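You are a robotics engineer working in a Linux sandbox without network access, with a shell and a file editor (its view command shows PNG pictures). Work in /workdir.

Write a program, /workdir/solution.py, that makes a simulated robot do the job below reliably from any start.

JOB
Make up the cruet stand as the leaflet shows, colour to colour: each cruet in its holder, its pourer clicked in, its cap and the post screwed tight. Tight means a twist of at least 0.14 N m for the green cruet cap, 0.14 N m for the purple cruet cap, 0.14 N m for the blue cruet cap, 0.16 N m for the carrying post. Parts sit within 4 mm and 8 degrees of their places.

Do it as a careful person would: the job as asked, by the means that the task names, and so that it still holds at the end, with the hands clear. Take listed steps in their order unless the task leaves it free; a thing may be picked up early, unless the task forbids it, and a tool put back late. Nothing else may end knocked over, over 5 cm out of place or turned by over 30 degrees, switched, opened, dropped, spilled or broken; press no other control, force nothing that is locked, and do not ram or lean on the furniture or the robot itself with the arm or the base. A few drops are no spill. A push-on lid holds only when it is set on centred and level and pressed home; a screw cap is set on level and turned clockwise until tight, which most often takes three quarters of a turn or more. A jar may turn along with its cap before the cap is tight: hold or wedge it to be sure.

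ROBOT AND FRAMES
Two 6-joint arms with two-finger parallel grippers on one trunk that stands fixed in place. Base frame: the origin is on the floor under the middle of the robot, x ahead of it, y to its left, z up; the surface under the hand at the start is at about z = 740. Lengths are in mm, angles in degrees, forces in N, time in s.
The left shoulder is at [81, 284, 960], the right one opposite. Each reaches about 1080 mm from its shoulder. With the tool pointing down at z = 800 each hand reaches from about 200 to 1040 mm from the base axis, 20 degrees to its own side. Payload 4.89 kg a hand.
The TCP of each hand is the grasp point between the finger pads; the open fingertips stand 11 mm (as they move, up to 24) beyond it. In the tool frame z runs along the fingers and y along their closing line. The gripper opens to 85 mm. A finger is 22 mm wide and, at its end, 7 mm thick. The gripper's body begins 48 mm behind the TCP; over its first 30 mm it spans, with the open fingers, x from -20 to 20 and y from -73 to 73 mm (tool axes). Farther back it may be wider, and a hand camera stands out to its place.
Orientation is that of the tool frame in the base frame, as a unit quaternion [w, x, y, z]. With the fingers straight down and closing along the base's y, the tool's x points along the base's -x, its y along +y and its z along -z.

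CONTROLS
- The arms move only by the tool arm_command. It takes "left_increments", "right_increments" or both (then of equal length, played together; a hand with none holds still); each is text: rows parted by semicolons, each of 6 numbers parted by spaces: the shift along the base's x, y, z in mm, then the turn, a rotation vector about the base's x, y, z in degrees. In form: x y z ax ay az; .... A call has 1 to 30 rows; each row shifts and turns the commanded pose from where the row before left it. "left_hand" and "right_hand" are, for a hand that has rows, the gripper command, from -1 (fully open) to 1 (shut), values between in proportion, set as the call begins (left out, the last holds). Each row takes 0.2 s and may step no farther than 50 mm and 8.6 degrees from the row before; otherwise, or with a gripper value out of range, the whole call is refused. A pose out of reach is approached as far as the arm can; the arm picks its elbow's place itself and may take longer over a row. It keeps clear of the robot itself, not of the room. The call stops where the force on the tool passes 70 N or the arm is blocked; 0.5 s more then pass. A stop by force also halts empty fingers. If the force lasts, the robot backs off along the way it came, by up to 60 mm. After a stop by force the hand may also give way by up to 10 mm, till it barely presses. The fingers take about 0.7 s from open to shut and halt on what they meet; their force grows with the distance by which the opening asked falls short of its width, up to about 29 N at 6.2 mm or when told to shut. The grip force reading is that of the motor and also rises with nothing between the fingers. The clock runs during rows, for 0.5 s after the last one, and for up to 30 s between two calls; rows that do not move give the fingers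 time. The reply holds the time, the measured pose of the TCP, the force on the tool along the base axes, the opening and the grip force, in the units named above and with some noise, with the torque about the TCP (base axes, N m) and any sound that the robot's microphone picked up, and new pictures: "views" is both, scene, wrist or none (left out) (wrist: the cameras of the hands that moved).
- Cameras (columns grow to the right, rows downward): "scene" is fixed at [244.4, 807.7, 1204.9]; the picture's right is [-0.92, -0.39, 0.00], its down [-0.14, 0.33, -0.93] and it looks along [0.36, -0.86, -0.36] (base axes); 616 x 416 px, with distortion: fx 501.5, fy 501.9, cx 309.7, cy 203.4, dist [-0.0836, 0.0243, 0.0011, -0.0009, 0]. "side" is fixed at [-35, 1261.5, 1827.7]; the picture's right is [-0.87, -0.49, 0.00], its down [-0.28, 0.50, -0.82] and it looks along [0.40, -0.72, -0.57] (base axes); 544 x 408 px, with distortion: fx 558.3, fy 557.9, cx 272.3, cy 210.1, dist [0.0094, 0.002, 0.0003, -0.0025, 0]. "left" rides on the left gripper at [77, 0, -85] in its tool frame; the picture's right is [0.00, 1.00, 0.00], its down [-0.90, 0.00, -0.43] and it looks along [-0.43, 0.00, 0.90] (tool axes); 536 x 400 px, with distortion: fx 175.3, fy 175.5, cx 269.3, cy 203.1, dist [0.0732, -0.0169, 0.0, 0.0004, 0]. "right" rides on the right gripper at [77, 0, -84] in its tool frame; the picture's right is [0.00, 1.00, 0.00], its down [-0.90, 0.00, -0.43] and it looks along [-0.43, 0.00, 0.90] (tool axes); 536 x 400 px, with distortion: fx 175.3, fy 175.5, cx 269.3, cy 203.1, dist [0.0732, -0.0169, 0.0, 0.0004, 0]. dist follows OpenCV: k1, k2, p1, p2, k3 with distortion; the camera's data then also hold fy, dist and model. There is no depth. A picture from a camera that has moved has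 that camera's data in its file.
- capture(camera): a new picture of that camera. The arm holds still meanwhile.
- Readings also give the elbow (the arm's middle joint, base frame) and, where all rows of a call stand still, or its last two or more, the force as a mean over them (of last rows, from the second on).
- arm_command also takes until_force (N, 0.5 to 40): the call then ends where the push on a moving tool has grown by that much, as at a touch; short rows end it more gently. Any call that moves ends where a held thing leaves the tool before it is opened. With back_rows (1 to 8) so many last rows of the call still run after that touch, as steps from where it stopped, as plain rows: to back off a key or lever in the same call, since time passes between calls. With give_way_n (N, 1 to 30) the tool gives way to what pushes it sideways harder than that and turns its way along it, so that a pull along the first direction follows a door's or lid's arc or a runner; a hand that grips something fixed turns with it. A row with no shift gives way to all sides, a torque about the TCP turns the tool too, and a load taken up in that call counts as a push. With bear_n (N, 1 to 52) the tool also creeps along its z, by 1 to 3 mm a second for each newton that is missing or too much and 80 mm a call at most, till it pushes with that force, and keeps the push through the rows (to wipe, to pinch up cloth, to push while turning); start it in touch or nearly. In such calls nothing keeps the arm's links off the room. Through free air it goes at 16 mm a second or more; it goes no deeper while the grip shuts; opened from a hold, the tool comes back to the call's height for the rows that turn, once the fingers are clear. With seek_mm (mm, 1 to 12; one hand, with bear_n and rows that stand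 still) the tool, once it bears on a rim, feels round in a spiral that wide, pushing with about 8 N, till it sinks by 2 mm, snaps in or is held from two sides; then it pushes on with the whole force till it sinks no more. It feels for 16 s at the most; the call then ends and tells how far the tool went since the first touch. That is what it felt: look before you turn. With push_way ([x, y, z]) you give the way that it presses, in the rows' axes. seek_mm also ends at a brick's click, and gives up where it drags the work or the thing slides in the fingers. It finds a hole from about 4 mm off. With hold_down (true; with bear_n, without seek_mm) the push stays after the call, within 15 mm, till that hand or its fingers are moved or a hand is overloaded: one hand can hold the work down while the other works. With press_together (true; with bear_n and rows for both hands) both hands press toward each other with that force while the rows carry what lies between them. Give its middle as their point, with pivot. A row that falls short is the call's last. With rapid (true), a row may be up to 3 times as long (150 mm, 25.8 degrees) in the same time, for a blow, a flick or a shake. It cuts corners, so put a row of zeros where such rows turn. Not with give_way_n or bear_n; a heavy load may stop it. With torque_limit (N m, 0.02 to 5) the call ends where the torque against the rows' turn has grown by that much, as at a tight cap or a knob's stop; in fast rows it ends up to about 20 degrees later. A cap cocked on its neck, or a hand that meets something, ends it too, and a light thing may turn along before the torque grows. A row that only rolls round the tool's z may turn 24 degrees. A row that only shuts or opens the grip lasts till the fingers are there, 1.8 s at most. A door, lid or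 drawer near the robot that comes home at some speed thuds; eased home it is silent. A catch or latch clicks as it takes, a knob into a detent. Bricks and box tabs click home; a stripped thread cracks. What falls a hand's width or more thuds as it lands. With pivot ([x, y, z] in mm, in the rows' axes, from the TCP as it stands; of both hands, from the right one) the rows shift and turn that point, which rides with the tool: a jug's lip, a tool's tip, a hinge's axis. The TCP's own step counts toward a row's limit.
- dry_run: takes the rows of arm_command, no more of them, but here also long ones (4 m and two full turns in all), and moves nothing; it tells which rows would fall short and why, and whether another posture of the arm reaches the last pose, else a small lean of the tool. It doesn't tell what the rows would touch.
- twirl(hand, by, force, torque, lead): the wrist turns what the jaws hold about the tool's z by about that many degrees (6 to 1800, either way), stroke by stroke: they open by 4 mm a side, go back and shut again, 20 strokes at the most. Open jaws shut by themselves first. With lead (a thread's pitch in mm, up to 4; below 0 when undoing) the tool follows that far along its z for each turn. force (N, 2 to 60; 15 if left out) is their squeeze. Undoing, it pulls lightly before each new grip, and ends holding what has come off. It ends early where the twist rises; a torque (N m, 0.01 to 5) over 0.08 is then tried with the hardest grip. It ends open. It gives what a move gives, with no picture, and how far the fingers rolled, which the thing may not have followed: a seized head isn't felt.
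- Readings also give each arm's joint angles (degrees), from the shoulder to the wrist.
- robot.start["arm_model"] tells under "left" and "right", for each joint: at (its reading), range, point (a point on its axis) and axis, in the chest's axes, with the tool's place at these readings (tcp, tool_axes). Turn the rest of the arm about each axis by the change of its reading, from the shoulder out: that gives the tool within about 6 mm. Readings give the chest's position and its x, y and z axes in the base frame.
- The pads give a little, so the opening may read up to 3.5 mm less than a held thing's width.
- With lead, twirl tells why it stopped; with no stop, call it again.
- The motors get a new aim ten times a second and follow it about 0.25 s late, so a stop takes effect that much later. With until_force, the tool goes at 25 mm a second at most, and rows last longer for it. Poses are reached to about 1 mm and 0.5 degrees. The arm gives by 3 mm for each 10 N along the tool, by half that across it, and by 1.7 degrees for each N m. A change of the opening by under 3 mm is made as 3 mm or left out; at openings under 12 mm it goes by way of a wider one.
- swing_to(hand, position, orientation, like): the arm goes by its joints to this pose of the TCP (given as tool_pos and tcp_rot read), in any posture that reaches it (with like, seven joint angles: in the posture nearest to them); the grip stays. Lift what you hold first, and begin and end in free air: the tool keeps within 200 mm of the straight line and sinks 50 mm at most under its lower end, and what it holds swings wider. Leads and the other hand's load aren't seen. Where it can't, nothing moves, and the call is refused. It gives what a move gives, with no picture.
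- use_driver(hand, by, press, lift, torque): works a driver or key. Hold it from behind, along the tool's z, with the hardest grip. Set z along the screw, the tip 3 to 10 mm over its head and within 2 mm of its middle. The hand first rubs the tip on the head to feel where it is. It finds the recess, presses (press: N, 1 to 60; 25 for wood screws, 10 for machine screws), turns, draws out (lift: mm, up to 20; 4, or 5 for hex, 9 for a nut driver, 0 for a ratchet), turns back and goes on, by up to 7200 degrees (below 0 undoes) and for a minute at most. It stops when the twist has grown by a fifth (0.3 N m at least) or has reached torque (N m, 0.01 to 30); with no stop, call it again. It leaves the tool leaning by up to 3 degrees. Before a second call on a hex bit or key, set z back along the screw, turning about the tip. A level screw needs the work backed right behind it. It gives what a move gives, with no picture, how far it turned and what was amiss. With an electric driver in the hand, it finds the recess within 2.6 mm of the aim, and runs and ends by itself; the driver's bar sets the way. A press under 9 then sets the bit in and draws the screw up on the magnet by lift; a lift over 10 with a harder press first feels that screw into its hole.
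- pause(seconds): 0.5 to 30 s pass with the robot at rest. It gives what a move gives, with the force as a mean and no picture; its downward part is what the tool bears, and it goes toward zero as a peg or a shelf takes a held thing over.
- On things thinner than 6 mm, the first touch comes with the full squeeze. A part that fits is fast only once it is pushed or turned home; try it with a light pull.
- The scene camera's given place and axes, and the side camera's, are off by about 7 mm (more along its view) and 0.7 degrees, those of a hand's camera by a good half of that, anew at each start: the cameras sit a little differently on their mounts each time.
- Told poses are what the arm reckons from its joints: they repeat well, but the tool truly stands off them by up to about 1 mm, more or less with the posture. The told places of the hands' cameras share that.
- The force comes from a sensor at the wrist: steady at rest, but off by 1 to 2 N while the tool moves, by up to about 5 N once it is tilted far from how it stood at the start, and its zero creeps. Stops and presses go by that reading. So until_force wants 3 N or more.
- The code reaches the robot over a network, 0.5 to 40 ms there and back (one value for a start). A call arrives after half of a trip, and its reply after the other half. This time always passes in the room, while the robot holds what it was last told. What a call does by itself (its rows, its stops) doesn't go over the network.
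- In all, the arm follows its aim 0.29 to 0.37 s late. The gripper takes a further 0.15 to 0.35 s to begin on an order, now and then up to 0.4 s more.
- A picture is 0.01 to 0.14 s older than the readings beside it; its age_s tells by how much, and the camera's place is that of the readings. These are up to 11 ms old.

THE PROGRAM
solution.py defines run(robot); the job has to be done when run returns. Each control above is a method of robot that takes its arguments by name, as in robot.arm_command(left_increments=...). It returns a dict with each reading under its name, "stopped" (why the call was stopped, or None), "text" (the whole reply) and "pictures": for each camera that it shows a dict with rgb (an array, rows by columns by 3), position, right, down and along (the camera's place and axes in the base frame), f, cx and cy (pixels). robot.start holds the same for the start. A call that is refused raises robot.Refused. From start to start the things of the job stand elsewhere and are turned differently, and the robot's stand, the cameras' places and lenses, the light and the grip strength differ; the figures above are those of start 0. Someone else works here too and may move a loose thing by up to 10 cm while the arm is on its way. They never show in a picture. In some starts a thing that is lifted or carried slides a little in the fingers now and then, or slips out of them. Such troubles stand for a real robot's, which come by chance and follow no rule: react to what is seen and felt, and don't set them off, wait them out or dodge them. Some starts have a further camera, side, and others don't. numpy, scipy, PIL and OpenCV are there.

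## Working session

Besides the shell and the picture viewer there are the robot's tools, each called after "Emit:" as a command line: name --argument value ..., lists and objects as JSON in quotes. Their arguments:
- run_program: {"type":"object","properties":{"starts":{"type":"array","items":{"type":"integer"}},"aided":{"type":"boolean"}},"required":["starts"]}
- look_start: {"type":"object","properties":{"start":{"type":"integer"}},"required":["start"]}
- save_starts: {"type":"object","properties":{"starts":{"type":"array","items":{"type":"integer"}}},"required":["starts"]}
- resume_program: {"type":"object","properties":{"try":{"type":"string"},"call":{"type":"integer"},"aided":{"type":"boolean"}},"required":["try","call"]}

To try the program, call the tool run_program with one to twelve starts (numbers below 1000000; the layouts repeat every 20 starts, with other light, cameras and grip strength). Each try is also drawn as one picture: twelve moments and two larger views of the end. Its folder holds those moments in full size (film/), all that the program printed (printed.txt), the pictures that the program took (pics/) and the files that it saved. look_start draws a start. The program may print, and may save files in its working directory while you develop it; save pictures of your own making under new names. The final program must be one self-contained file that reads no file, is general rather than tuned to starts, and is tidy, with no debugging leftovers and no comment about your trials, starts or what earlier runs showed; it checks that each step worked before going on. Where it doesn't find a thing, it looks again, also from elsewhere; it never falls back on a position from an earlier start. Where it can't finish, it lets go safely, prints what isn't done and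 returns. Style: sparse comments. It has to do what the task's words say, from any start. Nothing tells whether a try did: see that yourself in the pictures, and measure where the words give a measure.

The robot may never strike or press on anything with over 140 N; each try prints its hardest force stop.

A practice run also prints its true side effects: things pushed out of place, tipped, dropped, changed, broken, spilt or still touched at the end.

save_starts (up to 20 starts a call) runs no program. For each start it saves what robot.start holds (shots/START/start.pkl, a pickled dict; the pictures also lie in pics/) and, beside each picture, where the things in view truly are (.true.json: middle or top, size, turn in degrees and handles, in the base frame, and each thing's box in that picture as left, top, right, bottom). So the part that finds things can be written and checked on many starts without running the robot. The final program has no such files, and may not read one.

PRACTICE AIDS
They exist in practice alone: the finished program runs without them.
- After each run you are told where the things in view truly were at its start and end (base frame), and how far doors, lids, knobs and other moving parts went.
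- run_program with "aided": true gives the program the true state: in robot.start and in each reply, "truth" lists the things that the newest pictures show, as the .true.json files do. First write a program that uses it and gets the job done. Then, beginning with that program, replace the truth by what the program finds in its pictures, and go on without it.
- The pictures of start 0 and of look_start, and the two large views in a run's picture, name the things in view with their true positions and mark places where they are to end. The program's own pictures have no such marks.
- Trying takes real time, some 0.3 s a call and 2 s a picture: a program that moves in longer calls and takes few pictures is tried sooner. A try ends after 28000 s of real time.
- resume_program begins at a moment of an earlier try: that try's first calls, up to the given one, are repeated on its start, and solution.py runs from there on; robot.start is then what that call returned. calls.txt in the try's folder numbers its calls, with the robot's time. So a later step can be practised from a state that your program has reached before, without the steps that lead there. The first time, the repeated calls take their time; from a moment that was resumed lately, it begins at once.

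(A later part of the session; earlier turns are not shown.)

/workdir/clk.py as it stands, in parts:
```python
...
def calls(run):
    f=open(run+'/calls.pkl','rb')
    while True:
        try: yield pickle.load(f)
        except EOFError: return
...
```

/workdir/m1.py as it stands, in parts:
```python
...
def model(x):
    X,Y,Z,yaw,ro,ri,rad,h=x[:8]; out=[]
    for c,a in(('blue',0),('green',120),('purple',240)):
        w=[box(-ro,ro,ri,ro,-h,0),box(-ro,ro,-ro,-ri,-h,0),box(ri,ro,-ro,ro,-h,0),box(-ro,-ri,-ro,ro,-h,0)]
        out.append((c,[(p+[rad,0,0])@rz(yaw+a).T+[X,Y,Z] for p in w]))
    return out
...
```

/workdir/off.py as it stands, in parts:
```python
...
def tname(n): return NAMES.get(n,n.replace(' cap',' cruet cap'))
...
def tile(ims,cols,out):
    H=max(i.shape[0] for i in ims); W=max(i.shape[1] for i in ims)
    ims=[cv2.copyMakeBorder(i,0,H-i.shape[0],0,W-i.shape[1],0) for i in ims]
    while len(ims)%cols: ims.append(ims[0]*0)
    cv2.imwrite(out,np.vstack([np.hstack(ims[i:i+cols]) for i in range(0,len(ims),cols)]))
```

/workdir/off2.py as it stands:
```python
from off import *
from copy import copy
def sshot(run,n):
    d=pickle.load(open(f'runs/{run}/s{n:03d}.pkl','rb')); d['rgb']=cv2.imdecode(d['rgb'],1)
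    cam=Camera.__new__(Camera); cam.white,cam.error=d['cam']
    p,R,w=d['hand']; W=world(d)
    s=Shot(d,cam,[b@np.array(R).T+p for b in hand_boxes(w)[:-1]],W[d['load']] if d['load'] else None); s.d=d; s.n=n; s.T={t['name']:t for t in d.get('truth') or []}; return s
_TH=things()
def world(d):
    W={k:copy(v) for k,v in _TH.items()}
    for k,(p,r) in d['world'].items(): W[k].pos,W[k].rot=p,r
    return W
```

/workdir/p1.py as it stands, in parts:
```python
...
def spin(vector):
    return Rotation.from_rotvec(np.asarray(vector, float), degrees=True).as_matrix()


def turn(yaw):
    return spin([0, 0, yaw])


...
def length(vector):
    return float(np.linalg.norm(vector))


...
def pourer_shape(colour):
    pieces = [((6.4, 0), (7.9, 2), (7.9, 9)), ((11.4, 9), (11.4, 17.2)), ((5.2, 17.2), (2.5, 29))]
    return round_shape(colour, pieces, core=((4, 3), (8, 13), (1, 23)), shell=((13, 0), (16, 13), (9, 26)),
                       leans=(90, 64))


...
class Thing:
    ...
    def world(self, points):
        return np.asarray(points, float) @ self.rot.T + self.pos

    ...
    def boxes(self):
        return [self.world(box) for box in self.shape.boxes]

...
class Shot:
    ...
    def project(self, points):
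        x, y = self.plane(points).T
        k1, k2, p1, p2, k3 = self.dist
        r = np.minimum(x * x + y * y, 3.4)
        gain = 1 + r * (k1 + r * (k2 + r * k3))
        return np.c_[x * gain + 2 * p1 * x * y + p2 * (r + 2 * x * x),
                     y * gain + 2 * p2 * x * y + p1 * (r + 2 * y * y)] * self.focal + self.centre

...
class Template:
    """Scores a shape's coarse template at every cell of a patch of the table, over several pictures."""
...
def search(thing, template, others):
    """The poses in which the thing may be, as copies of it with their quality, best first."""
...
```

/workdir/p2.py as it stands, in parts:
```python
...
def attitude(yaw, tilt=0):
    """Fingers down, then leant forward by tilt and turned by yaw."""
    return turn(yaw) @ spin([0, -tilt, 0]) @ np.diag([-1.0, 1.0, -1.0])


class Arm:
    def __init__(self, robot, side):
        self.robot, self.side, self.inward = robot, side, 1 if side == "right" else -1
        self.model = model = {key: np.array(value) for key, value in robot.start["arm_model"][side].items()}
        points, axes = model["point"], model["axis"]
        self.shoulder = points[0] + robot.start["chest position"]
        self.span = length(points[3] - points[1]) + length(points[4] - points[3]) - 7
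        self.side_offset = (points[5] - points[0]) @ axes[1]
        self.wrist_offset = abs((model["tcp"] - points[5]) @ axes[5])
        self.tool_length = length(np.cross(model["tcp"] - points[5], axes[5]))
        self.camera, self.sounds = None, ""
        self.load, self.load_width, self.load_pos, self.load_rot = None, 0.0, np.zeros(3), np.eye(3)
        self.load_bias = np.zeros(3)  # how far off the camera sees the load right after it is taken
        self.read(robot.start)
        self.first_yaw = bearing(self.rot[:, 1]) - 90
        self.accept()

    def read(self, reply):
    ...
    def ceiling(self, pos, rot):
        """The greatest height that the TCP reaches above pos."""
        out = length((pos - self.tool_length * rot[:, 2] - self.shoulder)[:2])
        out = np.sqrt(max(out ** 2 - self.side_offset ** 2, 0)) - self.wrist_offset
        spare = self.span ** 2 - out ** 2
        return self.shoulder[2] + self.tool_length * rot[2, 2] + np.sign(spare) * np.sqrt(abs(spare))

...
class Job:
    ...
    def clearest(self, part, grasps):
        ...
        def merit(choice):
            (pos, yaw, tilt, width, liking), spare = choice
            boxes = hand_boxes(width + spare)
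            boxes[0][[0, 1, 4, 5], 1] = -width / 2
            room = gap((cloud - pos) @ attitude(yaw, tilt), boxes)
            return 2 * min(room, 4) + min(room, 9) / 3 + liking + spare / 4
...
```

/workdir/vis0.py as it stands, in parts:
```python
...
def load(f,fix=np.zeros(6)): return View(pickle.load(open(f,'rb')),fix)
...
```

```bash
cd /workdir && grep -B12 -A8 "did not arrive" runs/016_start164/log.txt | cut -c1-200; grep -B8 -A3 "TRUTH orange" runs/016_start169/log.txt | cut -c1-180; grep -B6 -A3 "TROUBLE" runs/016_start166/log.txt | cut -c1-180;  awk '/MOUNT blue pourer/,/MOUNT blue cap/' runs/016_start182/log.txt | grep "took\|feel" | cut -c1-150
```

```text
 815.0       fit cream tray [102, 103] q 0.50 moved [-0.1  3.6  0. ] rot [0.  0.  0.3] err [1.9 2.8 0. ] tilt 0/0
 817.4       fit post [104] q 0.76 moved [0.2 0.1 0. ] rot [0. 0. 0.] err [-0.8 -0.9  2.3] tilt 0/0
 820.2   feel False at [827.5 287.9 928. ] from goal [ 0.5 -0.1 -0.8] F [-0.7  0.9  0.9]
 820.2       fit post [105] q 0.69 moved [1.3 0.  0. ] rot [0. 0. 0.] err [ 0.3 -1.   2.3] tilt 0/0
 820.2       fit post [102, 103, 105] q 0.75 moved [0.3 0.1 0.5] rot [0. 0. 0.] err [-0.7 -0.9  2.8] tilt 0/0
 822.3       fit-held post [106] q 0.54 moved [-0.3  0.4 -0.2] rot [0. 0. 0.] err [-0.4 -0.1  3. ] tilt 0/0
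 822.3   took post left yaw 0 tilt 0 w 32.0 load [  1.7   0.6 180.7] call 411
 831.2     off [-1.5  0.5 -2.2] at [ 742.3  -63.1 1100. ]
 833.4       fit stand [107, 108] q 0.57 moved [ 0.2 -1.   0. ] rot [ 0.   0.  -1.1] err [-0.  -1.6  1.2] tilt 0/0
 834.9     off [-18.2 -15.7  -3.1] at [ 767.4  -30.9 1099.1]
 836.9     off [-16.4 -12.1  -3.3] at [ 769.2  -27.3 1098.9]
 838.9     off [-14.   -9.3  -2.6] at [ 771.6  -24.5 1099.6]
 840.1 TROUBLE the left arm did not arrive call 424
 847.4   feel False at [576.3 149.1 929.7] from goal [ 0.9 -0.3 -0.4] F [ 0.   0.9 -0.7]
 849.0   feel True at [576.8 149.  923.9] from goal [ 1.4 -0.4 31.8] F [0.2 0.9 0.8]
 857.3     search post [109, 110] q 0.84 alt 0.09 err [ 1.3 -0.4  1.2] tilt 0/0 cpu 0.2
 857.3       fit cream tray [109, 110] q 0.48 moved [ 3.8 -4.9  0. ] rot [ 0.   0.  -0.4] err [ 5.7 -2.1  0. ] tilt 0/0
 860.2       fit post [111] q 0.85 moved [0.4 0.1 0. ] rot [0. 0. 0.] err [ 1.7 -0.3  1.2] tilt 0/0
 863.1   feel False at [577.7 150.1 924. ] from goal [-0.2 -0.2  0.3] F [-0.5  0.3  1.8]
 863.1       fit post [112] q 0.66 moved [1.2 0.1 0. ] rot [0. 0. 0.] err [ 2.5 -0.3  1.2] tilt 0/0
 863.1       fit post [109, 110, 112] q 0.78 moved [0.2 0.1 0.9] rot [0. 0. 0.] err [ 1.4 -0.3  2.1] tilt 0/0
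 329.0       fit blue pourer [57] q 0.76 moved [-0.1 -0.3  0. ] rot [0. 0. 0.] err [-0.1 -1.  -0.9] tilt 89/90
 331.5   feel True at [ 618.4 -447.8  773. ] from goal [ 1.  -0.   3.2] F [-0.3 -0.1 -0.1]
 332.6       fit blue pourer [58] q 0.65 moved [ 0.1 -0.8  0. ] rot [0. 0. 0.] err [ 0.1 -0.6 -1.9] tilt 89/90
 332.6       fit blue pourer [55, 56, 58] q 0.75 moved [-0.2  0.   0.3] rot [0. 0. 0.] err [-0.1  0.2 -1.6] tilt 89/90
 334.2    TRUTH green cruet cap [750.0, -365.0, 764.0] -> [757.0, -361.0, 764.0] 0
 334.2    TRUTH purple cruet cap [750.0, -433.0, 764.0] -> [759.0, -429.0, 764.0] 0
 334.2    TRUTH blue pourer [618.0, -449.0, 756.0] -> [620.0, -448.0, 756.0] 82
 334.2    TRUTH blue cruet cap [750.0, -297.0, 764.0] -> [754.0, -293.0, 764.0] 0
 334.2    TRUTH orange tray [705.0, -365.0, 747.0] -> [711.0, -363.0, 747.0] 0
 334.2       fit-held blue pourer [59] q 0.45 moved [0.7 1.6 1.9] rot [0. 0. 0.] err [-0.3 -0.3 -3.5] tilt 89/82
 334.2   took blue pourer right yaw -99 tilt 0 w 24.8 load [  9.1 -10.3  23. ] call 203
 343.6   feel False at [ 433.9 -150.8  782. ] from goal [-0.3 -0.3  1. ] F [0.1 0.4 0.1]
 674.3       fit green cap [88, 89] q 0.87 moved [-1.5  0.6 -0.6] rot [0. 0. 0.] err [ 0.4  0.5 -0.7] tilt 0/0
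 674.3 MOUNT purple cap call 346
 685.2     search purple cap [90, 91] q 0.81 alt 0.41 err [ 0.5 -0.1 -0.5] tilt 0/0 cpu 0.3
 685.2       fit orange tray [90, 91] q 0.56 moved [-0.3  0.6  0. ] rot [0.  0.  0.3] err [1.8 0.9 0. ] tilt 0/0
 688.5    TRUTH purple cruet cap [676.0, -284.0, 764.0] -> [659.0, -188.0, 764.0] 0
 688.5       fit purple cap [92] q 0.00 moved [0. 0. 0.] rot [0. 0. 0.] err [ 17.5 -96.1  -0.5] tilt 0/0
 688.5 TROUBLE the purple cap is no longer where it was call 355
 696.6     search purple cap [93, 94] q 0.62 alt 0.30 err [ 0.1  0.8 -0.1] tilt 0/0 cpu 0.3
 703.0     search purple cap [95, 96] q 0.77 alt 0.34 err [ 0.6  0.5 -0.4] tilt 0/0 cpu 0.3
 703.0       fit orange tray [95, 96] q 0.63 moved [ 0.4 -0.9  0. ] rot [ 0.   0.  -0.7] err [ 2.2 -0.1  0. ] tilt 0/0
 324.7   feel False at [ 587.5 -348.9  771.3] from goal [-0.  -0.3  0.3] F [-0.3  0.3  0.1]
 326.3   took blue pourer right yaw -13 tilt 0 w 24.8 load [ -2.3 -10.2  15.8] call 203
 335.8   feel False at [ 403.8 -146.1  774.6] from goal [-0.6 -0.4  0.1] F [-0.2  0.5  0.3]
 337.7   feel True at [ 403.5 -146.2  767.4] from goal [-0.9 -0.5 30.9] F [-0.2  0.4  0.8]
 360.9   feel False at [ 407.2 -166.3  767.3] from goal [-0.7 -0.5  0.4] F [-1.4  0.7  0. ]
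 362.4   took blue pourer right yaw 94 tilt 40 w 22.3 load [-9.9  0.  29.2] call 224
 372.5   feel False at [ 409.2 -134.4  773.5] from goal [-0.8 -0.7  0.3] F [ 0.  -0.1  0.6]
 374.2   feel True at [ 409.1 -134.5  767.4] from goal [-0.9 -0.8 32.2] F [-0.1 -0.1  1.8]
 391.7   feel False at [ 410.  -151.8  773.7] from goal [ 0.4 -0.5 -0.3] F [-0.2  0.3  0.1]
 393.2   took blue pourer right yaw 0 tilt 0 w 22.3 load [ 0.3 -0.1 33.5] call 246
 402.7   feel True at [550.  -46.8 895.5] from goal [ 0.1 -0.9 17.7] F [-0.4  0.4  1.7]
 408.5   feel True at [549.6 -46.9 903.6] from goal [-0.  -0.2  9.6] F [-0.6  0.3  1.7]
```

```bash
cd /workdir && cat sv.py | head -20; python sv.py v/a.png 1.5 2 016_start162 55 56 58 59 >/dev/null; python sv.py v/b.png 1.5 2 016_start169 56 58 59 57 > /dev/null
```

```text
# sv.py out scale cols run n1 n2 ... : montage of saved shots (rotated so that ahead is up)
import sys,pickle,cv2,numpy as np
out,sc,cols,run=sys.argv[1],float(sys.argv[2]),int(sys.argv[3]),sys.argv[4]
crop=None; ims=[]
for a in sys.argv[5:]:
    if a.startswith('crop='): crop=[int(x) for x in a[5:].split(',')]; continue
    if a.startswith('run='): run=a[4:]; continue
    d=pickle.load(open(f'runs/{run}/s{int(a):03d}.pkl','rb')); im=cv2.imdecode(d['rgb'],1)[...,::-1]
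    if crop: im=im[crop[1]:crop[3],crop[0]:crop[2]]
    im=np.ascontiguousarray(cv2.resize(im,None,fx=sc,fy=sc,interpolation=cv2.INTER_CUBIC)); cv2.putText(im,a,(4,16),0,.55,(0,255,255),1); ims.append(im)
while len(ims)%cols: ims.append(ims[0]*0)
cv2.imwrite(out,np.vstack([np.hstack(ims[i:i+cols]) for i in range(0,len(ims),cols)]))
```

View /workdir/v/a.png

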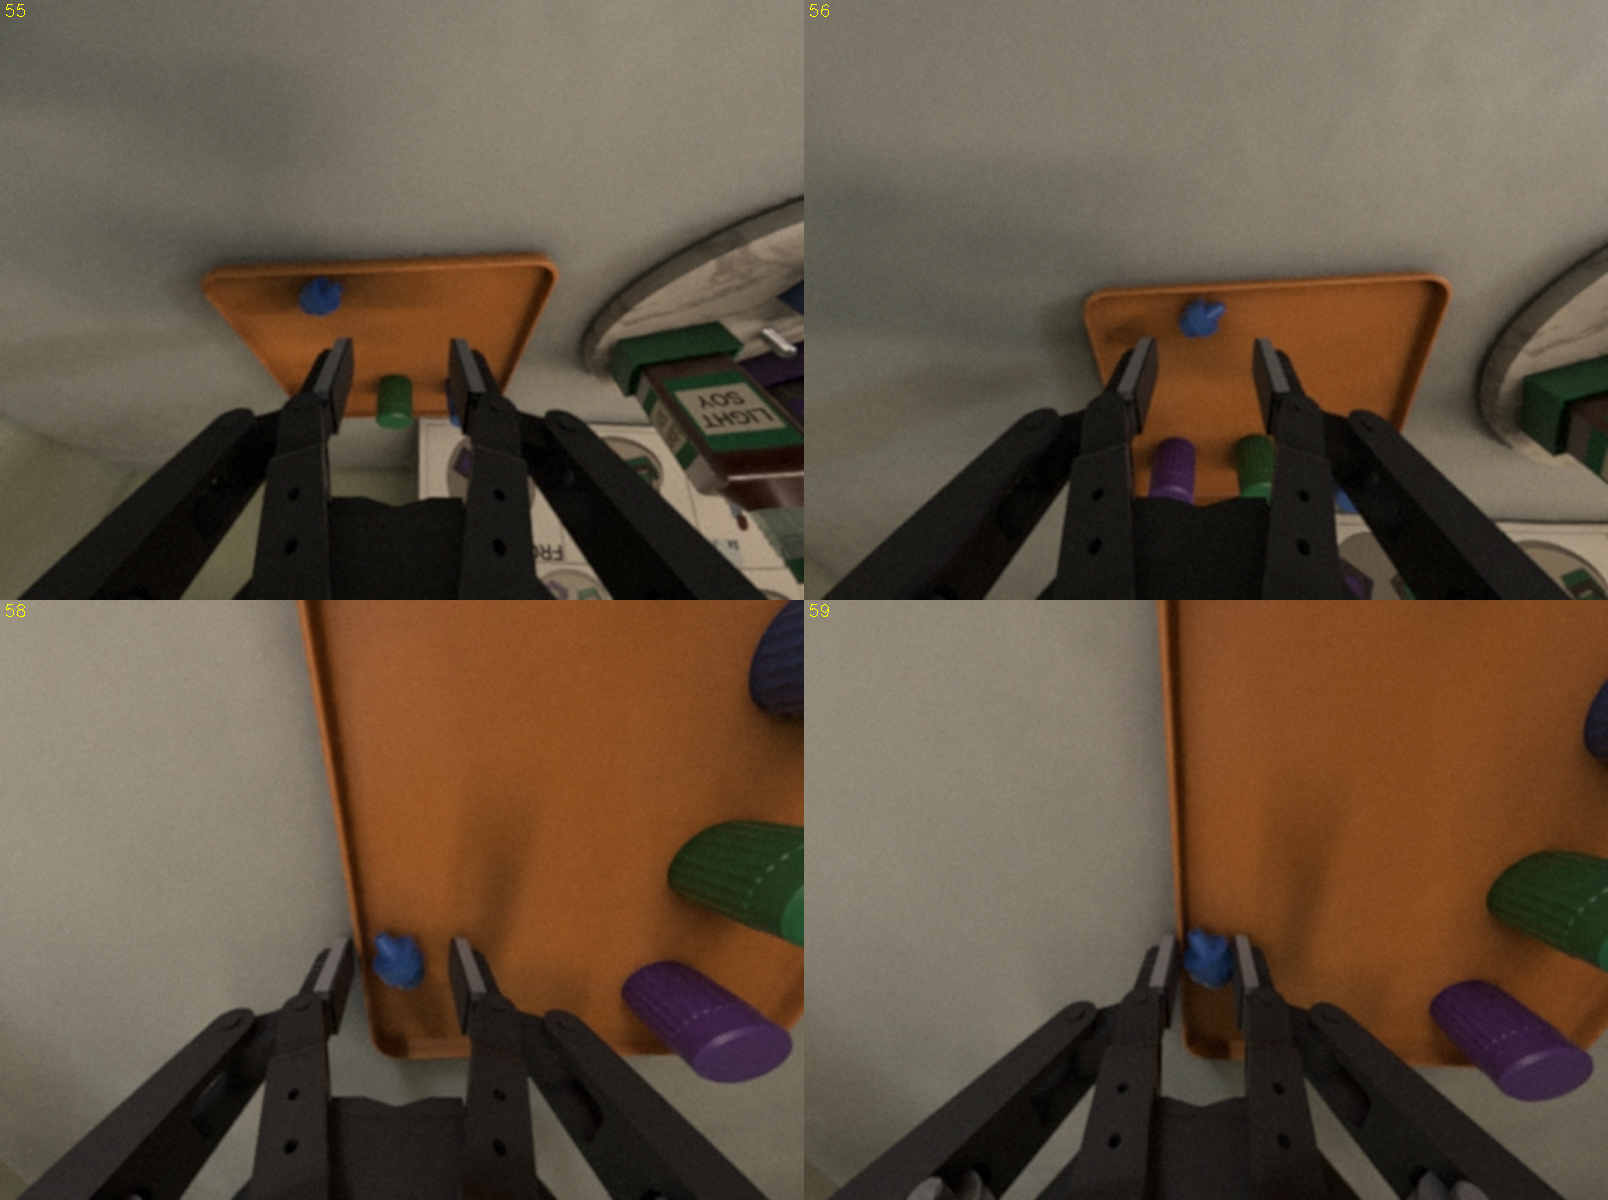

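```bash
cd /workdir && tail -32 runs/016_start164/log.txt | grep -v "fit-held" | cut -c1-160 | head -16; cat clk.py; python - <<'E'
from clk import *
import numpy as np
np.set_printoptions(precision=1,suppress=True,linewidth=200)
for c in calls('016_start164'):
    if 411<=c[0]<=424 or 443<=c[0]<=449:
        r=c[3]; print(c[0],c[1],r['time_s'],r['left_tool_pos'],r['left_joint angles'],r['left_elbow'],c[4]['left'][1:])
E
grep -h " off " runs/01[46]*/log.txt | cut -c1-100 | head -40
```

```text
 822.3   took post left yaw 0 tilt 0 w 32.0 load [  1.7   0.6 180.7] call 411
 831.2     off [-1.5  0.5 -2.2] at [ 742.3  -63.1 1100. ]
 833.4       fit stand [107, 108] q 0.57 moved [ 0.2 -1.   0. ] rot [ 0.   0.  -1.1] err [-0.  -1.6  1.2] tilt 0/0
 834.9     off [-18.2 -15.7  -3.1] at [ 767.4  -30.9 1099.1]
 836.9     off [-16.4 -12.1  -3.3] at [ 769.2  -27.3 1098.9]
 838.9     off [-14.   -9.3  -2.6] at [ 771.6  -24.5 1099.6]
 840.1 TROUBLE the left arm did not arrive call 424
 847.4   feel False at [576.3 149.1 929.7] from goal [ 0.9 -0.3 -0.4] F [ 0.   0.9 -0.7]
 849.0   feel True at [576.8 149.  923.9] from goal [ 1.4 -0.4 31.8] F [0.2 0.9 0.8]
 857.3     search post [109, 110] q 0.84 alt 0.09 err [ 1.3 -0.4  1.2] tilt 0/0 cpu 0.2
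 857.3       fit cream tray [109, 110] q 0.48 moved [ 3.8 -4.9  0. ] rot [ 0.   0.  -0.4] err [ 5.7 -2.1  0. ] tilt 0/0
 860.2       fit post [111] q 0.85 moved [0.4 0.1 0. ] rot [0. 0. 0.] err [ 1.7 -0.3  1.2] tilt 0/0
 863.1   feel False at [577.7 150.1 924. ] from goal [-0.2 -0.2  0.3] F [-0.5  0.3  1.8]
 863.1       fit post [112] q 0.66 moved [1.2 0.1 0. ] rot [0. 0. 0.] err [ 2.5 -0.3  1.2] tilt 0/0
 863.1       fit post [109, 110, 112] q 0.78 moved [0.2 0.1 0.9] rot [0. 0. 0.] err [ 1.4 -0.3  2.1] tilt 0/0
 865.2   took post left yaw 0 tilt 0 w 32.0 load [ -3.2   1.  181.5] call 442
import pickle,numpy as np,sys,glob
def calls(run):
    f=open(run+'/calls.pkl','rb')
    while True:
        try: yield pickle.load(f)
        except EOFError: return
if __name__=='__main__':
  for run in sorted(glob.glob(sys.argv[1]+'*')):
    C=list(calls(run)); out=[]
    for i,(n,k,a,r,aim) in enumerate(C):
        for side in ('left','right'):
            if k=='arm_command' and abs(a.get(side+'_hand',9)-(1-14/42.5))<1e-3:
                s=[]
                for n2,k2,a2,r2,_ in C[i+2:i+14]:
                    f=r2[side+'_force']
                    if r2[side+'_tool_pos'][2]>910: break
                    s.append('%.0f/%.0f'%(f[2],r2[side+'_gripper_width']))
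                out.append(side[0]+' '+' '.join(s[-3:])+' (%.0f,%.0f)'%tuple(C[i+1+len(s)][3][side+'_force'][:2]))
    print(run[5:],' | '.join(out[:3]))
 340.8     off [-1.5 -2.1 -1.1] at [ 428.5 -382.1 1048.9]
 352.6     off [-0.5  2.9 -0.5] at [ 419.5  102.9 1049.5]
 484.7     off [-1.9  1.7 -0.6] at [ 698.1  101.7 1049.4]
 673.0     off [-1.4 -2.3  0.1] at [ 458.6 -382.3 1050.1]
 696.6     off [-1.6  2.2  0. ] at [ 698.4  102.2 1010. ]
 817.0     off [-1.3 -2.1 -0.5] at [ 698.7 -102.1 1009.5]
 856.2     off [-1.1  2.3 -0.4] at [ 638.9   62.3 1049.6]
1014.5     off [-1.4  2.1 -0.6] at [ 698.6  102.1 1049.4]
1030.5     off [-2.  -2.7 -0.6] at [ 698.  -102.7 1009.4]
1190.6     off [-1.6  2.5  0.3] at [ 458.4  382.5 1050.3]
1213.6     off [-0.7 -2.9  0.3] at [ 419.3 -102.9 1050.3]
1333.1     off [-2.   1.9 -0.3] at [ 698.   101.9 1049.7]
 222.2     off [-2.   1.6  0.1] at [701.2 -64.8 909.2]
 287.5     off [0.1 0.1 2.9] at [727.4  30.  903.4]
 821.6     off [ 1.4 -2.1  0.1] at [649.5 -64.  954.8]
 235.8     off [0.  0.1 3. ] at [645.4  73.  903.7]
 238.5     off [0.5 0.1 3. ] at [606.6  96.1 903.3]
 295.9     off [0.8 0.4 3.1] at [614.6  -4.3 903.4]
 379.5     off [ 2.2  1.8 -0.1] at [ 401.2 -132.1  799.6]
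 425.2     off [0.1 0.1 2.9] at [697.3  53.1 903.2]
 842.2     off [ 2.7 -1.2 -0.5] at [641.9  47.5 967.8]
 843.6     off [ 2.2 -1.6 -0.5] at [641.4  47.1 962.8]
 274.4     off [0.1 0.3 2.9] at [690.8 -80.7 903.9]
 382.3     off [0.2 0.2 2.9] at [618.2  -9.9 903.8]
 227.2     off [ 0.4 -0.5  2.9] at [588.6  40.2 904. ]
 241.3     off [ 0.1 -0.1  3. ] at [623.3  69.8 903.7]
 398.8     off [-0.3  0.   3.1] at [708.   17.4 903.6]
 410.2     off [0.3 0.  2.9] at [658.6 -61.9 903.6]
 289.4     off [-0.5 -0.3  2.9] at [723.8  -5.7 903.6]
 398.0     off [ 0.  -0.1  2.9] at [798.7 -72.7 903.8]
 231.2     off [0.1 0.2 2.9] at [680.3  -3.3 903.5]
 278.7     off [0.4 0.5 3. ] at [ 666.2 -103.6  903.5]
 395.0     off [-0.1  0.3  2.9] at [703.9  66.2 903.7]
 420.9     off [0. 0. 3.] at [676.6  -8.5 903.5]
 243.1     off [0.1 0.  3. ] at [581.8  44.5 903.7]
 411.6     off [-0.1 -0.1  3. ] at [657.9 -19.1 903.8]
 270.9     off [0.  0.  2.9] at [764.7  41.3 903.7]
 319.7     off [0.2 0.2 2.9] at [747.2 -57.4 903.5]
 431.4     off [-0.4 -0.3  2.9] at [841.  -24.2 903.4]
 831.2     off [-1.5  0.5 -2.2] at [ 742.3  -63.1 1100. ]Traceback (most recent call last):
  File "<stdin>", line 4, in <module>
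  File "/workdir/clk.py", line 3, in calls
    f=open(run+'/calls.pkl','rb')
FileNotFoundError: [Errno 2] No such file or directory: '016_start164/calls.pkl'
```

```bash
cd /workdir && python - <<'E'
from clk import *
import numpy as np
np.set_printoptions(precision=1,suppress=True,linewidth=200)
for c in calls('runs/016_start164'):
    if 411<=c[0]<=424 or 443<=c[0]<=451:
        r=c[3]; print(c[0],c[1],r['time_s'],r['left_tool_pos'],r['left_joint angles'],r['left_elbow'],c[4]['left'][1:])
import pickle
s=pickle.load(open('shots/0/start.pkl','rb')); print(s['arm_model']['left']['range'])
E
```

```text
412 arm_command 823.7 [827.2, 287.9, 970.0] [-0.2, 41.1, 0.0, 59.1, 100.5, 89.7, 0.2] [338.9, 414.3, 1280.0] (np.float64(0.0), np.float64(0.0))
413 arm_command 828.3 [723.6, 35.7, 1045.9] [19.9, 38.1, 0.0, 52.9, 91.1, 89.6, 20.2] [304.0, 324.0, 1294.0] (np.float64(0.0), np.float64(0.0))
415 arm_command 831.2 [742.3, -63.1, 1100.0] [26.0, 61.4, 0.0, 1.7, 63.6, 89.8, 26.4] [392.2, 249.8, 1164.1] (np.float64(0.0), np.float64(0.0))
416 arm_command 832.5 [742.4, -63.1, 1100.5] [26.0, 61.3, 0.0, 1.7, 63.7, 89.8, 26.4] [392.2, 249.8, 1164.1] (np.float64(0.0), np.float64(0.0))
417 arm_command 833.4 [742.4, -63.1, 1100.5] [26.0, 61.3, 0.0, 1.7, 63.7, 89.8, 26.4] [392.2, 249.8, 1164.1] (np.float64(0.0), np.float64(0.0))
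419 arm_command 834.9 [767.4, -30.9, 1099.1] [23.2, 61.3, 0.0, 2.1, 64.5, 89.5, 23.6] [400.2, 266.9, 1164.0] (np.float64(0.0), np.float64(0.0))
420 arm_command 836.1 [767.2, -31.1, 1099.1] [23.2, 61.3, 0.0, 2.1, 64.5, 89.5, 23.6] [400.2, 266.9, 1164.0] (np.float64(0.0), np.float64(0.0))
421 arm_command 836.9 [769.2, -27.3, 1098.9] [22.9, 61.1, 0.0, 2.6, 64.6, 89.5, 23.3] [400.2, 269.2, 1165.1] (np.float64(0.0), np.float64(0.0))
422 arm_command 838.1 [769.2, -27.4, 1098.9] [22.9, 61.1, 0.0, 2.6, 64.6, 89.5, 23.3] [400.2, 269.2, 1165.1] (np.float64(0.0), np.float64(0.0))
423 arm_command 838.9 [771.6, -24.5, 1099.6] [22.8, 60.3, 0.0, 4.3, 65.8, 89.9, 23.1] [398.1, 270.9, 1171.1] (np.float64(0.0), np.float64(0.0))
424 arm_command 840.1 [771.7, -24.5, 1099.2] [22.8, 60.3, 0.0, 4.3, 65.8, 89.9, 23.1] [398.1, 270.9, 1171.1] (np.float64(0.0), np.float64(0.0))
443 arm_command 866.6 [577.1, 150.2, 971.6] [14.2, 14.8, 0.0, 98.9, 113.7, 89.8, 14.1] [163.1, 387.0, 1371.0] (np.float64(0.0), np.float64(0.0))
444 arm_command 871.3 [782.9, -16.2, 1048.2] [21.8, 56.6, 0.0, 19.0, 75.2, 89.5, 21.8] [387.0, 281.0, 1194.0] (np.float64(0.0), np.float64(-0.9160209188929022))
445 arm_command 874.6 [783.2, -15.9, 985.1] [21.8, 53.9, 0.0, 33.5, 87.0, 89.5, 21.8] [376.0, 285.9, 1210.0] (np.float64(0.0), np.float64(-0.9160209188929022))
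447 arm_command 875.8 [783.2, -15.9, 985.1] [21.8, 54.0, 0.0, 33.5, 87.0, 89.5, 21.8] [376.0, 285.9, 1210.0] (np.float64(0.0), -0.9160209188929025)
448 arm_command 879.7 [783.2, -13.5, 945.3] [21.7, 54.1, 0.0, 38.9, 92.2, 89.7, 21.7] [377.1, 286.0, 1209.0] (np.float64(0.0), -0.9160209188929025)
449 twirl 909.9 [783.7, -13.2, 944.1] [21.5, 54.1, 0.0, 39.0, 92.2, 88.9, 21.1] [378.1, 287.0, 1208.9] (np.float64(1.4210854715202004e-14), -0.9167129160008628)
450 twirl 941.6 [783.4, -13.7, 943.4] [21.6, 54.0, 0.0, 39.3, 92.7, 89.2, 21.3] [377.0, 287.2, 1210.0] (np.float64(-0.3368767731262672), -1.1439293886548083)
451 twirl 972.7 [783.9, -13.4, 942.1] [21.5, 54.0, 0.0, 39.7, 93.1, 89.1, 21.1] [377.0, 287.2, 1210.0] (np.float64(-0.3400904893668404), -0.9153741221779186)
[[-170.0, 170.0], [-95.0, 112.0], [0.0, 0.0], [2.0, 164.0], [-66.0, 273.0], [-170.0, 170.0], [-175.0, 175.0]]
```

Emit:
save_starts --starts '[164]'

```text
shots/164: start.pkl, pics/000_scene.true.json, pics/000_right.true.json, pics/000_left.true.json, pics/000_side.true.json
```

```bash
cd /workdir && cat > t24.py <<'E'
import pickle,numpy as np
exec(open('p1.py').read()+open('p2.py').read())
from clk import calls
np.set_printoptions(precision=1,suppress=True,linewidth=200)
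class R: start=pickle.load(open('shots/164/start.pkl','rb'))
a=Arm(R,'left'); print(a.shoulder,a.span,a.side_offset,a.wrist_offset,a.tool_length); print(a.model['point'],a.model['axis'],a.model['at'],R.start['chest position'])
for c in calls('runs/016_start164'):
    if c[0] in (413,415,419,423,444,445,448):
        r=c[3]; p=np.array(r['left_tool_pos']); print(p,r['left_joint angles'][3],a.ceiling(p,attitude(0)).round(1),c[4]['left'][0],a.ceiling(c[4]['left'][0],attitude(0)).round(1),r['left_tcp_rot'])
E
python t24.py
```

```text
[ 60.  420.1 960. ] 829.8237725371905 -134.03097999999997 100.04616000000001 242.02122245237507
[[ 60.  420.    0. ]
 [ 30.7 285.2   0. ]
 [ 30.7 285.2   0. ]
 [ 77.6 409.  424.6]
 [459.5 325.9 393.6]
 [432.4 201.8 393.6]
 [530.3 180.6 293.7]] [[ 0.   0.  -1. ]
 [ 0.2  1.   0. ]
 [ 0.   0.   0. ]
 [ 0.2  1.   0. ]
 [-0.2 -1.   0. ]
 [ 1.  -0.2  0. ]
 [-0.  -0.   1. ]] [12.3  2.6  0.  91.9 94.6 90.  12.3] [0.0, 0.1, 960.0]
[ 723.6   35.7 1045.9] 52.9 1227.4 [ 723.8   36.4 1046.9] 1227.6 [0.0, -0.004, 1.0, -0.003]
[ 742.3  -63.1 1100. ] 1.7 1121.3 [ 743.8  -63.6 1102.2] 1118.5 [0.004, -0.003, 1.0, -0.003]
[ 767.4  -30.9 1099.1] 2.1 1116.0 [ 785.6  -15.2 1102.2] 1102.3 [0.007, -0.003, 1.0, -0.008]
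[ 771.6  -24.5 1099.6] 4.3 1115.8 [ 785.6  -15.2 1102.2] 1102.3 [0.01, -0.003, 1.0, -0.005]
[ 782.9  -16.2 1048.2] 19.0 1105.8 [ 783.6  -15.6 1047.8] 1105.3 [-0.004, 0.0, 1.0, -0.003]
[783.2 -15.9 985.1] 33.5 1105.6 [783.6 -15.6 984.8] 1105.3 [-0.004, 0.0, 1.0, -0.003]
[783.2 -13.5 945.3] 38.9 1108.0 [784.1 -15.2 928.1] 1104.9 [-0.008, 0.0, 1.0, 0.0]
```

```bash
cd /workdir && python - <<'E'
s=open('p2.py').read()
s=s.replace('''        self.span = length(points[3] - points[1]) + length(points[4] - points[3]) - 7
''','''        self.span = sum(length(np.cross(points[3] - points[i], axes[1])) for i in (1, 4)) - 5
''')
s=s.replace('''            boxes[0][[0, 1, 4, 5], 1] = -width / 2
''','''            boxes[0][:, 1] = np.where(boxes[0][:, 1] > (width + spare) / 2, 1, -1) * ((width + spare) / 2 + 8)
''')
open('p2.py','w').write(s)
E
cat > t24.py <<'E'
import pickle,glob,numpy as np
exec(open('p1.py').read()+open('p2.py').read())
from clk import calls
np.set_printoptions(precision=1,suppress=True,linewidth=200)
class R: start=pickle.load(open('shots/164/start.pkl','rb'))
A={s:Arm(R,s) for s in ('left','right')}; print(A['left'].span,A['right'].span)
for run in sorted(glob.glob('runs/01[246]*')):
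    rows=[]
    for c in calls(run):
        for s,a in A.items():
            r=c[3]; p=np.array(r[s+'_tool_pos']); rot=Rotation.from_quat(np.roll(r[s+'_tcp_rot'],-1)).as_matrix()
            rows.append((round(a.ceiling(p,rot)-p[2]),abs(r[s+'_joint angles'][3]),s[0],r['time_s'],p.round().tolist()))
    m=min(rows)
    if m[0]<70: print(run[5:],m)
E
python t24.py
```

```text
812.0805141619697 811.9554822501781
012_start108 (2, 13.9, 'l', 1053.9, [743.0, -60.0, 1088.0])
012_start111 (66, 35.2, 'l', 854.2, [641.0, -130.0, 1086.0])
012_start114 (53, 30.3, 'r', 741.4, [761.0, 18.0, 1050.0])
012_start84 (-11, 1.2, 'l', 744.8, [774.0, -24.0, 1086.0])
012_start85 (43, 29.2, 'l', 853.9, [730.0, -36.0, 1088.0])
012_start93 (11, 18.1, 'l', 775.0, [741.0, -55.0, 1086.0])
014_start128 (3, 14.4, 'l', 791.2, [743.0, -60.0, 1086.0])
014_start129 (68, 35.6, 'l', 811.8, [603.0, -164.0, 1087.0])
014_start130 (57, 33.0, 'l', 771.1, [664.0, -108.0, 1086.0])
016_start164 (-15, 6.9, 'l', 150.2, [841.0, -26.0, 925.0])
016_start165 (27, 24.3, 'l', 810.8, [735.0, -33.0, 1099.0])
016_start168 (-11, 2.2, 'l', 799.7, [702.0, -112.0, 1101.0])
016_start169 (51, 31.7, 'l', 838.8, [603.0, -165.0, 1100.0])
```

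```bash
cd /workdir && python - <<'E'
s=open('p2.py').read()
s=s.replace("for i in (1, 4)) - 5","for i in (1, 4)) - 3")
open('p2.py','w').write(s)
s=open('p1.py').read()
s=s.replace("leans=(90, 64))","leans=(90, 64, 128))")
open('p1.py','w').write(s)
E
cat > t25.py <<'E'
from off2 import *
import sys,re
def axis(yaw,tilt): return (turn(yaw+180)@spin([0,tilt,0]))[:,2]
def samples():
    for f in sorted(glob.glob('runs/015*/log.txt')):
        for l in open(f):
            m=re.search(r'SAMPLE (.*?) (\[[\d, ]+\]) (\[.*?\]) (\S+) (\S+)',l)
            if m: yield f.split('/')[1],m.group(1),eval(m.group(2))[2:],np.array(eval(m.group(3))),float(m.group(4)),float(m.group(5))
    for run,name,ns in (('014_start115','green cruet',[34,35]),('014_start115','green cruet',[36,37]),('016_start162','blue pourer',[65,66]),('016_start162','blue pourer',[73,74]),('016_start162','blue pourer',[78,79]),('016_start162','blue pourer',[88,89]),('016_start162','blue pourer',[93,94])):
        r=sshot(run,ns[0]).T[tname(name)]; yield run,name,ns,np.array(r['centre']),r['yaw'],r['tilt']
if __name__=='__main__':
  for i,(run,name,ns,c,yaw,tilt) in enumerate(samples()):
    if i%2!=int(sys.argv[1]): continue
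    shots=[sshot(run,n) for n in ns]; W=world(shots[-1].d); t=W[name]; t.pos=None
    oth=[o for o in W.values() if o is not t and o.pos is not None]
    t0=time.process_time(); f=search(t,Template(shots,c,(150,150),2.5),oth); dt=time.process_time()-t0
    if not f: print(run[4:],name,ns,tilt,'NONE'); continue
    g=f[0][1]; a=np.degrees(np.arccos(np.clip(g.rot[:,2]@axis(yaw,tilt),-1,1))); 
    if 'cap' in name: a=min(a,180-a)
    e=g.middle-c; bad=f[0][0]<0.55 or length(e)>4.5 or a>10
    if bad or len(sys.argv)>2: print(run[4:],name,ns,'z %d tilt %d'%(c[2],tilt),'-> q %.2f lean %d ang %d'%(f[0][0],g.lean,a),e.round(1),'cpu %.1f'%dt,'BAD'*int(bad),flush=True)
E
export OMP_NUM_THREADS=1; (timeout 560 python t25.py 0 v > v/t21_0.txt 2>&1 & timeout 560 python t25.py 1 v > v/t21_1.txt 2>&1; wait); cat v/t21_0.txt v/t21_1.txt | sort -k3,3 -k9,9n
```

```text
start141 post [81, 82] z 839 tilt 0 -> q 0.81 lean 0 ang 0 [-0.1 -0.8 -0. ] cpu 0.1 
start153 post [81, 82] z 839 tilt 0 -> q 0.81 lean 0 ang 0 [-1.8  0.5  0.2] cpu 0.1 
start147 post [85, 86] z 835 tilt 0 -> q 0.84 lean 0 ang 0 [ 0.5 -1.   0.4] cpu 0.1 
start144 post [86, 87] z 771 tilt 100 -> q 0.70 lean 89 ang 53 [-131.6  -73.6  -12.4] cpu 0.1 BAD
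start152 post [86, 87] z 835 tilt 0 -> q 0.81 lean 0 ang 0 [ 0.7 -0.7 -0.2] cpu 0.1 
start156 post [86, 87] z 839 tilt 0 -> q 0.82 lean 0 ang 0 [-1.3  0.5  0.2] cpu 0.1 
start158 post [89, 90] z 839 tilt 0 -> q 0.85 lean 0 ang 0 [-1.7 -2.  -0.8] cpu 0.1 
start149 post [93, 94] z 835 tilt 0 -> q 0.81 lean 0 ang 0 [-0.5 -1.6  0.3] cpu 0.1 
start140 purple cap [68, 69] z 764 tilt 0 -> q 0.76 lean 0 ang 0 [ 1.9  1.4 -1.6] cpu 0.2 
start142 blue cap [220, 221] z 760 tilt 0 -> q 0.88 lean 0 ang 0 [-0.3 -1.1 -1. ] cpu 0.2 
start149 purple cap [84, 85] z 764 tilt 0 -> q 0.72 lean 0 ang 0 [ 0.9 -1.1 -2.1] cpu 0.2 
start152 purple cap [77, 78] z 764 tilt 0 -> q 0.80 lean 0 ang 0 [ 1.7 -0.1  0.2] cpu 0.2 
start153 green cap [54, 55] z 764 tilt 0 -> q 0.57 lean 0 ang 0 [-0.5  0.2 -1.2] cpu 0.2 
start153 purple cap [72, 73] z 764 tilt 0 -> q 0.72 lean 0 ang 0 [-0.1  0.2 -1.2] cpu 0.2 
start156 green cap [59, 60] z 776 tilt 0 -> q 0.63 lean 0 ang 0 [  5.6  -0.2 -15.4] cpu 0.1 BAD
start147 green cap [58, 59] z 780 tilt 66 -> q 0.60 lean 89 ang 26 [ 3.4 -0.9 -7.8] cpu 0.2 BAD
start141 purple cap [72, 73] z 773 tilt 89 -> q 0.75 lean 89 ang 87 [ 1.4  0.1 -3.4] cpu 0.2 BAD
start140 blue cap [36, 37] z 761 tilt 90 -> q 0.81 lean 89 ang 88 [ 0.2 -0.4 -0. ] cpu 0.2 BAD
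start141 blue cap [36, 37] z 757 tilt 90 -> q 0.85 lean 89 ang 89 [ 0.6 -0.1 -1.5] cpu 0.2 BAD
start141 green cap [54, 55] z 761 tilt 90 -> q 0.72 lean 89 ang 89 [-0.  -0.4 -0.6] cpu 0.2 BAD
start144 purple cap [77, 78] z 761 tilt 90 -> q 0.76 lean 89 ang 86 [ 0.2 -0.3 -0.2] cpu 0.2 BAD
start147 blue cap [40, 41] z 761 tilt 90 -> q 0.89 lean 89 ang 89 [-0.1 -0.6  1.1] cpu 0.2 BAD
start149 blue cap [44, 45] z 757 tilt 90 -> q 0.91 lean 89 ang 89 [ 0.7 -1.3  0.3] cpu 0.2 BAD
start152 blue cap [41, 42] z 757 tilt 90 -> q 0.86 lean 89 ang 82 [ 1.6 -0.5  2.1] cpu 0.2 BAD
start152 green cap [59, 60] z 760 tilt 90 -> q 0.82 lean 89 ang 89 [ 0.7 -0.4  1.8] cpu 0.2 BAD
start153 blue cap [36, 37] z 757 tilt 90 -> q 0.84 lean 89 ang 89 [-0.5  0.1 -0.1] cpu 0.2 BAD
start156 purple cap [77, 78] z 761 tilt 90 -> q 0.31 lean 0 ang 89 [-3.5 -4.8 -3.8] cpu 0.2 BAD
start158 green cap [62, 63] z 757 tilt 90 -> q 0.83 lean 89 ang 89 [-1.  -0.6 -1.2] cpu 0.2 BAD
start158 purple cap [80, 81] z 761 tilt 90 -> q 0.84 lean 89 ang 89 [-0.8 -1.  -0.4] cpu 0.2 BAD
start156 blue cap [41, 42] z 779 tilt 119 -> q 0.62 lean 89 ang 29 [ 14.5  -4.1 -21.1] cpu 0.1 BAD
start158 blue cap [44, 45] z 764 tilt 120 -> q 0.52 lean 89 ang 85 [-0.4 -2.2 -1.2] cpu 0.2 BAD
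start144 blue cap [41, 42] z 776 tilt 180 -> q 0.79 lean 89 ang 89 [ 17.9   8.  -15.5] cpu 0.1 BAD
start144 green cap [59, 60] z 760 tilt 180 -> q 0.77 lean 0 ang 0 [-0.  -0.4  0.7] cpu 0.2 
start147 purple cap [76, 77] z 764 tilt 180 -> q 0.82 lean 0 ang 0 [1.1 0.1 0.7] cpu 0.2 
start149 green cap [66, 67] z 764 tilt 180 -> q 0.71 lean 0 ang 0 [ 1.3 -2.1 -1.2] cpu 0.2 
start140 blue cruet [84, 85] z 796 tilt 0 -> q 0.75 lean 0 ang 0 [-0.9  0.   1.7] cpu 0.3 
start141 purple cruet [90, 91] z 796 tilt 0 -> q 0.78 lean 0 ang 0 [ 0.5 -0.5  0.1] cpu 0.4 
start144 green cruet [95, 96] z 796 tilt 0 -> q 0.71 lean 0 ang 0 [-0.2  0.4  1.6] cpu 0.4 
start147 blue cruet [94, 95] z 796 tilt 0 -> q 0.76 lean 0 ang 0 [ 0.6 -1.2  0.5] cpu 0.3 
start152 green cruet [95, 96] z 796 tilt 0 -> q 0.68 lean 0 ang 0 [0.4 0.3 0.8] cpu 0.4 
start153 blue cruet [90, 91] z 796 tilt 0 -> q 0.74 lean 0 ang 0 [-2.   0.5  1.2] cpu 0.3 
start115 green cruet [34, 35] z 795 tilt 69 -> q 0.33 lean 89 ang 23 [ 11.8  37.  -37.3] cpu 0.3 BAD
start115 green cruet [36, 37] z 795 tilt 69 -> q 0.25 lean 89 ang 24 [ -0.8  31.9 -34.7] cpu 0.3 BAD
start149 purple cruet [102, 103] z 776 tilt 79 -> q 0.26 lean 89 ang 35 [ 16.6  10.5 -10.2] cpu 0.3 BAD
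start156 purple cruet [95, 96] z 766 tilt 90 -> q 0.80 lean 89 ang 133 [-1.1 -0.2  2.2] cpu 0.4 BAD
start158 purple cruet [98, 99] z 762 tilt 90 -> q 0.50 lean 89 ang 177 [4.1 7.2 0. ] cpu 0.4 BAD
start153 green pourer [45, 46] z 771 tilt 0 -> q 0.64 lean 0 ang 0 [  5.4   1.2 -13.7] cpu 0.2 BAD
start141 purple pourer [63, 64] z 769 tilt 64 -> q 0.41 lean 128 ang 165 [  2.9   3.4 -14.6] cpu 0.2 BAD
start142 green pourer [229, 230] z 757 tilt 64 -> q 0.84 lean 64 ang 126 [ 0.3 -1.2 -1.3] cpu 0.3 BAD
start153 purple pourer [63, 64] z 757 tilt 64 -> q 0.73 lean 64 ang 27 [-0.9  0.1 -0.7] cpu 0.3 BAD
start156 green pourer [50, 51] z 757 tilt 64 -> q 0.73 lean 63 ang 22 [-1.2 -0.3 -0.6] cpu 0.3 BAD
start140 green pourer [45, 46] z 752 tilt 90 -> q 0.75 lean 89 ang 89 [-1.   0.3  0.9] cpu 0.4 BAD
start141 green pourer [45, 46] z 752 tilt 90 -> q 0.82 lean 89 ang 89 [ 0.3  0.5 -1.6] cpu 0.4 BAD
start144 green pourer [50, 51] z 752 tilt 90 -> q 0.60 lean 64 ang 94 [ 1.8 -1.  -0.8] cpu 0.4 BAD
start144 purple pourer [68, 69] z 756 tilt 90 -> q 0.75 lean 89 ang 89 [ 0.6 -0.4 -0.7] cpu 0.3 BAD
start149 green pourer [53, 54] z 752 tilt 90 -> q 0.80 lean 89 ang 89 [-0.8 -1.6 -0.9] cpu 0.4 BAD
start149 purple pourer [75, 76] z 768 tilt 90 -> q 0.64 lean 128 ang 99 [  7.1   4.1 -14.2] cpu 0.2 BAD
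start152 green pourer [50, 51] z 755 tilt 90 -> q 0.65 lean 89 ang 95 [ 3.3 -0.2 -0.2] cpu 0.3 BAD
start152 purple pourer [68, 69] z 752 tilt 90 -> q 0.85 lean 89 ang 90 [0.3 0.7 0.2] cpu 0.4 BAD
start156 purple pourer [68, 69] z 755 tilt 90 -> q 0.84 lean 89 ang 90 [-0.9 -0.3  1. ] cpu 0.3 BAD
start158 green pourer [53, 54] z 752 tilt 90 -> q 0.85 lean 89 ang 90 [-1.2 -0.8 -0.2] cpu 0.4 BAD
start158 purple pourer [71, 72] z 752 tilt 90 -> q 0.71 lean 89 ang 90 [-0.7 -0.2 -0.3] cpu 0.4 BAD
start162 blue pourer [88, 89] z 751 tilt 127 -> q 0.87 lean 128 ang 71 [ 1.7 -0.7  0.1] cpu 0.3 BAD
start162 blue pourer [93, 94] z 751 tilt 127 -> q 0.85 lean 128 ang 53 [0.4 0.4 0.7] cpu 0.4 BAD
start147 green pourer [49, 50] z 751 tilt 128 -> q 0.82 lean 128 ang 92 [0.3 0.2 1.5] cpu 0.3 BAD
start147 purple pourer [67, 68] z 751 tilt 128 -> q 0.83 lean 128 ang 103 [ 0.7 -0.1  0.2] cpu 0.3 BAD
start162 blue pourer [65, 66] z 751 tilt 128 -> q 0.82 lean 128 ang 74 [0.4 0.2 0.4] cpu 0.4 BAD
start162 blue pourer [73, 74] z 751 tilt 128 -> q 0.84 lean 128 ang 70 [ 0.6 -0.2  1. ] cpu 0.3 BAD
start162 blue pourer [78, 79] z 751 tilt 128 -> q 0.84 lean 128 ang 59 [ 1.7  1.2 -0.3] cpu 0.3 BAD
```

```bash
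cd /workdir && cat > t26.py <<'E'
from t25 import *
ims=[]
for run,name,ns,c,yaw,tilt in samples():
    if 'cap' not in name: continue
    for n in ns:
        s=sshot(run,n); p=s.project(c[None])[0].astype(int); x0,y0=max(p[0]-32,0),max(p[1]-32,0)
        im=cv2.resize(np.clip(s.image[y0:y0+64,x0:x0+64,::-1]**0.7*300,0,255).astype(np.uint8)[::-1,::-1],None,fx=2.6,fy=2.6,interpolation=cv2.INTER_CUBIC)
        cv2.putText(im,'%d'%tilt,(2,14),0,.5,(0,0,255),1); ims.append(im)
tile(ims,10,'v/a.png')
E
python t26.py
```

```text
(no output)
```

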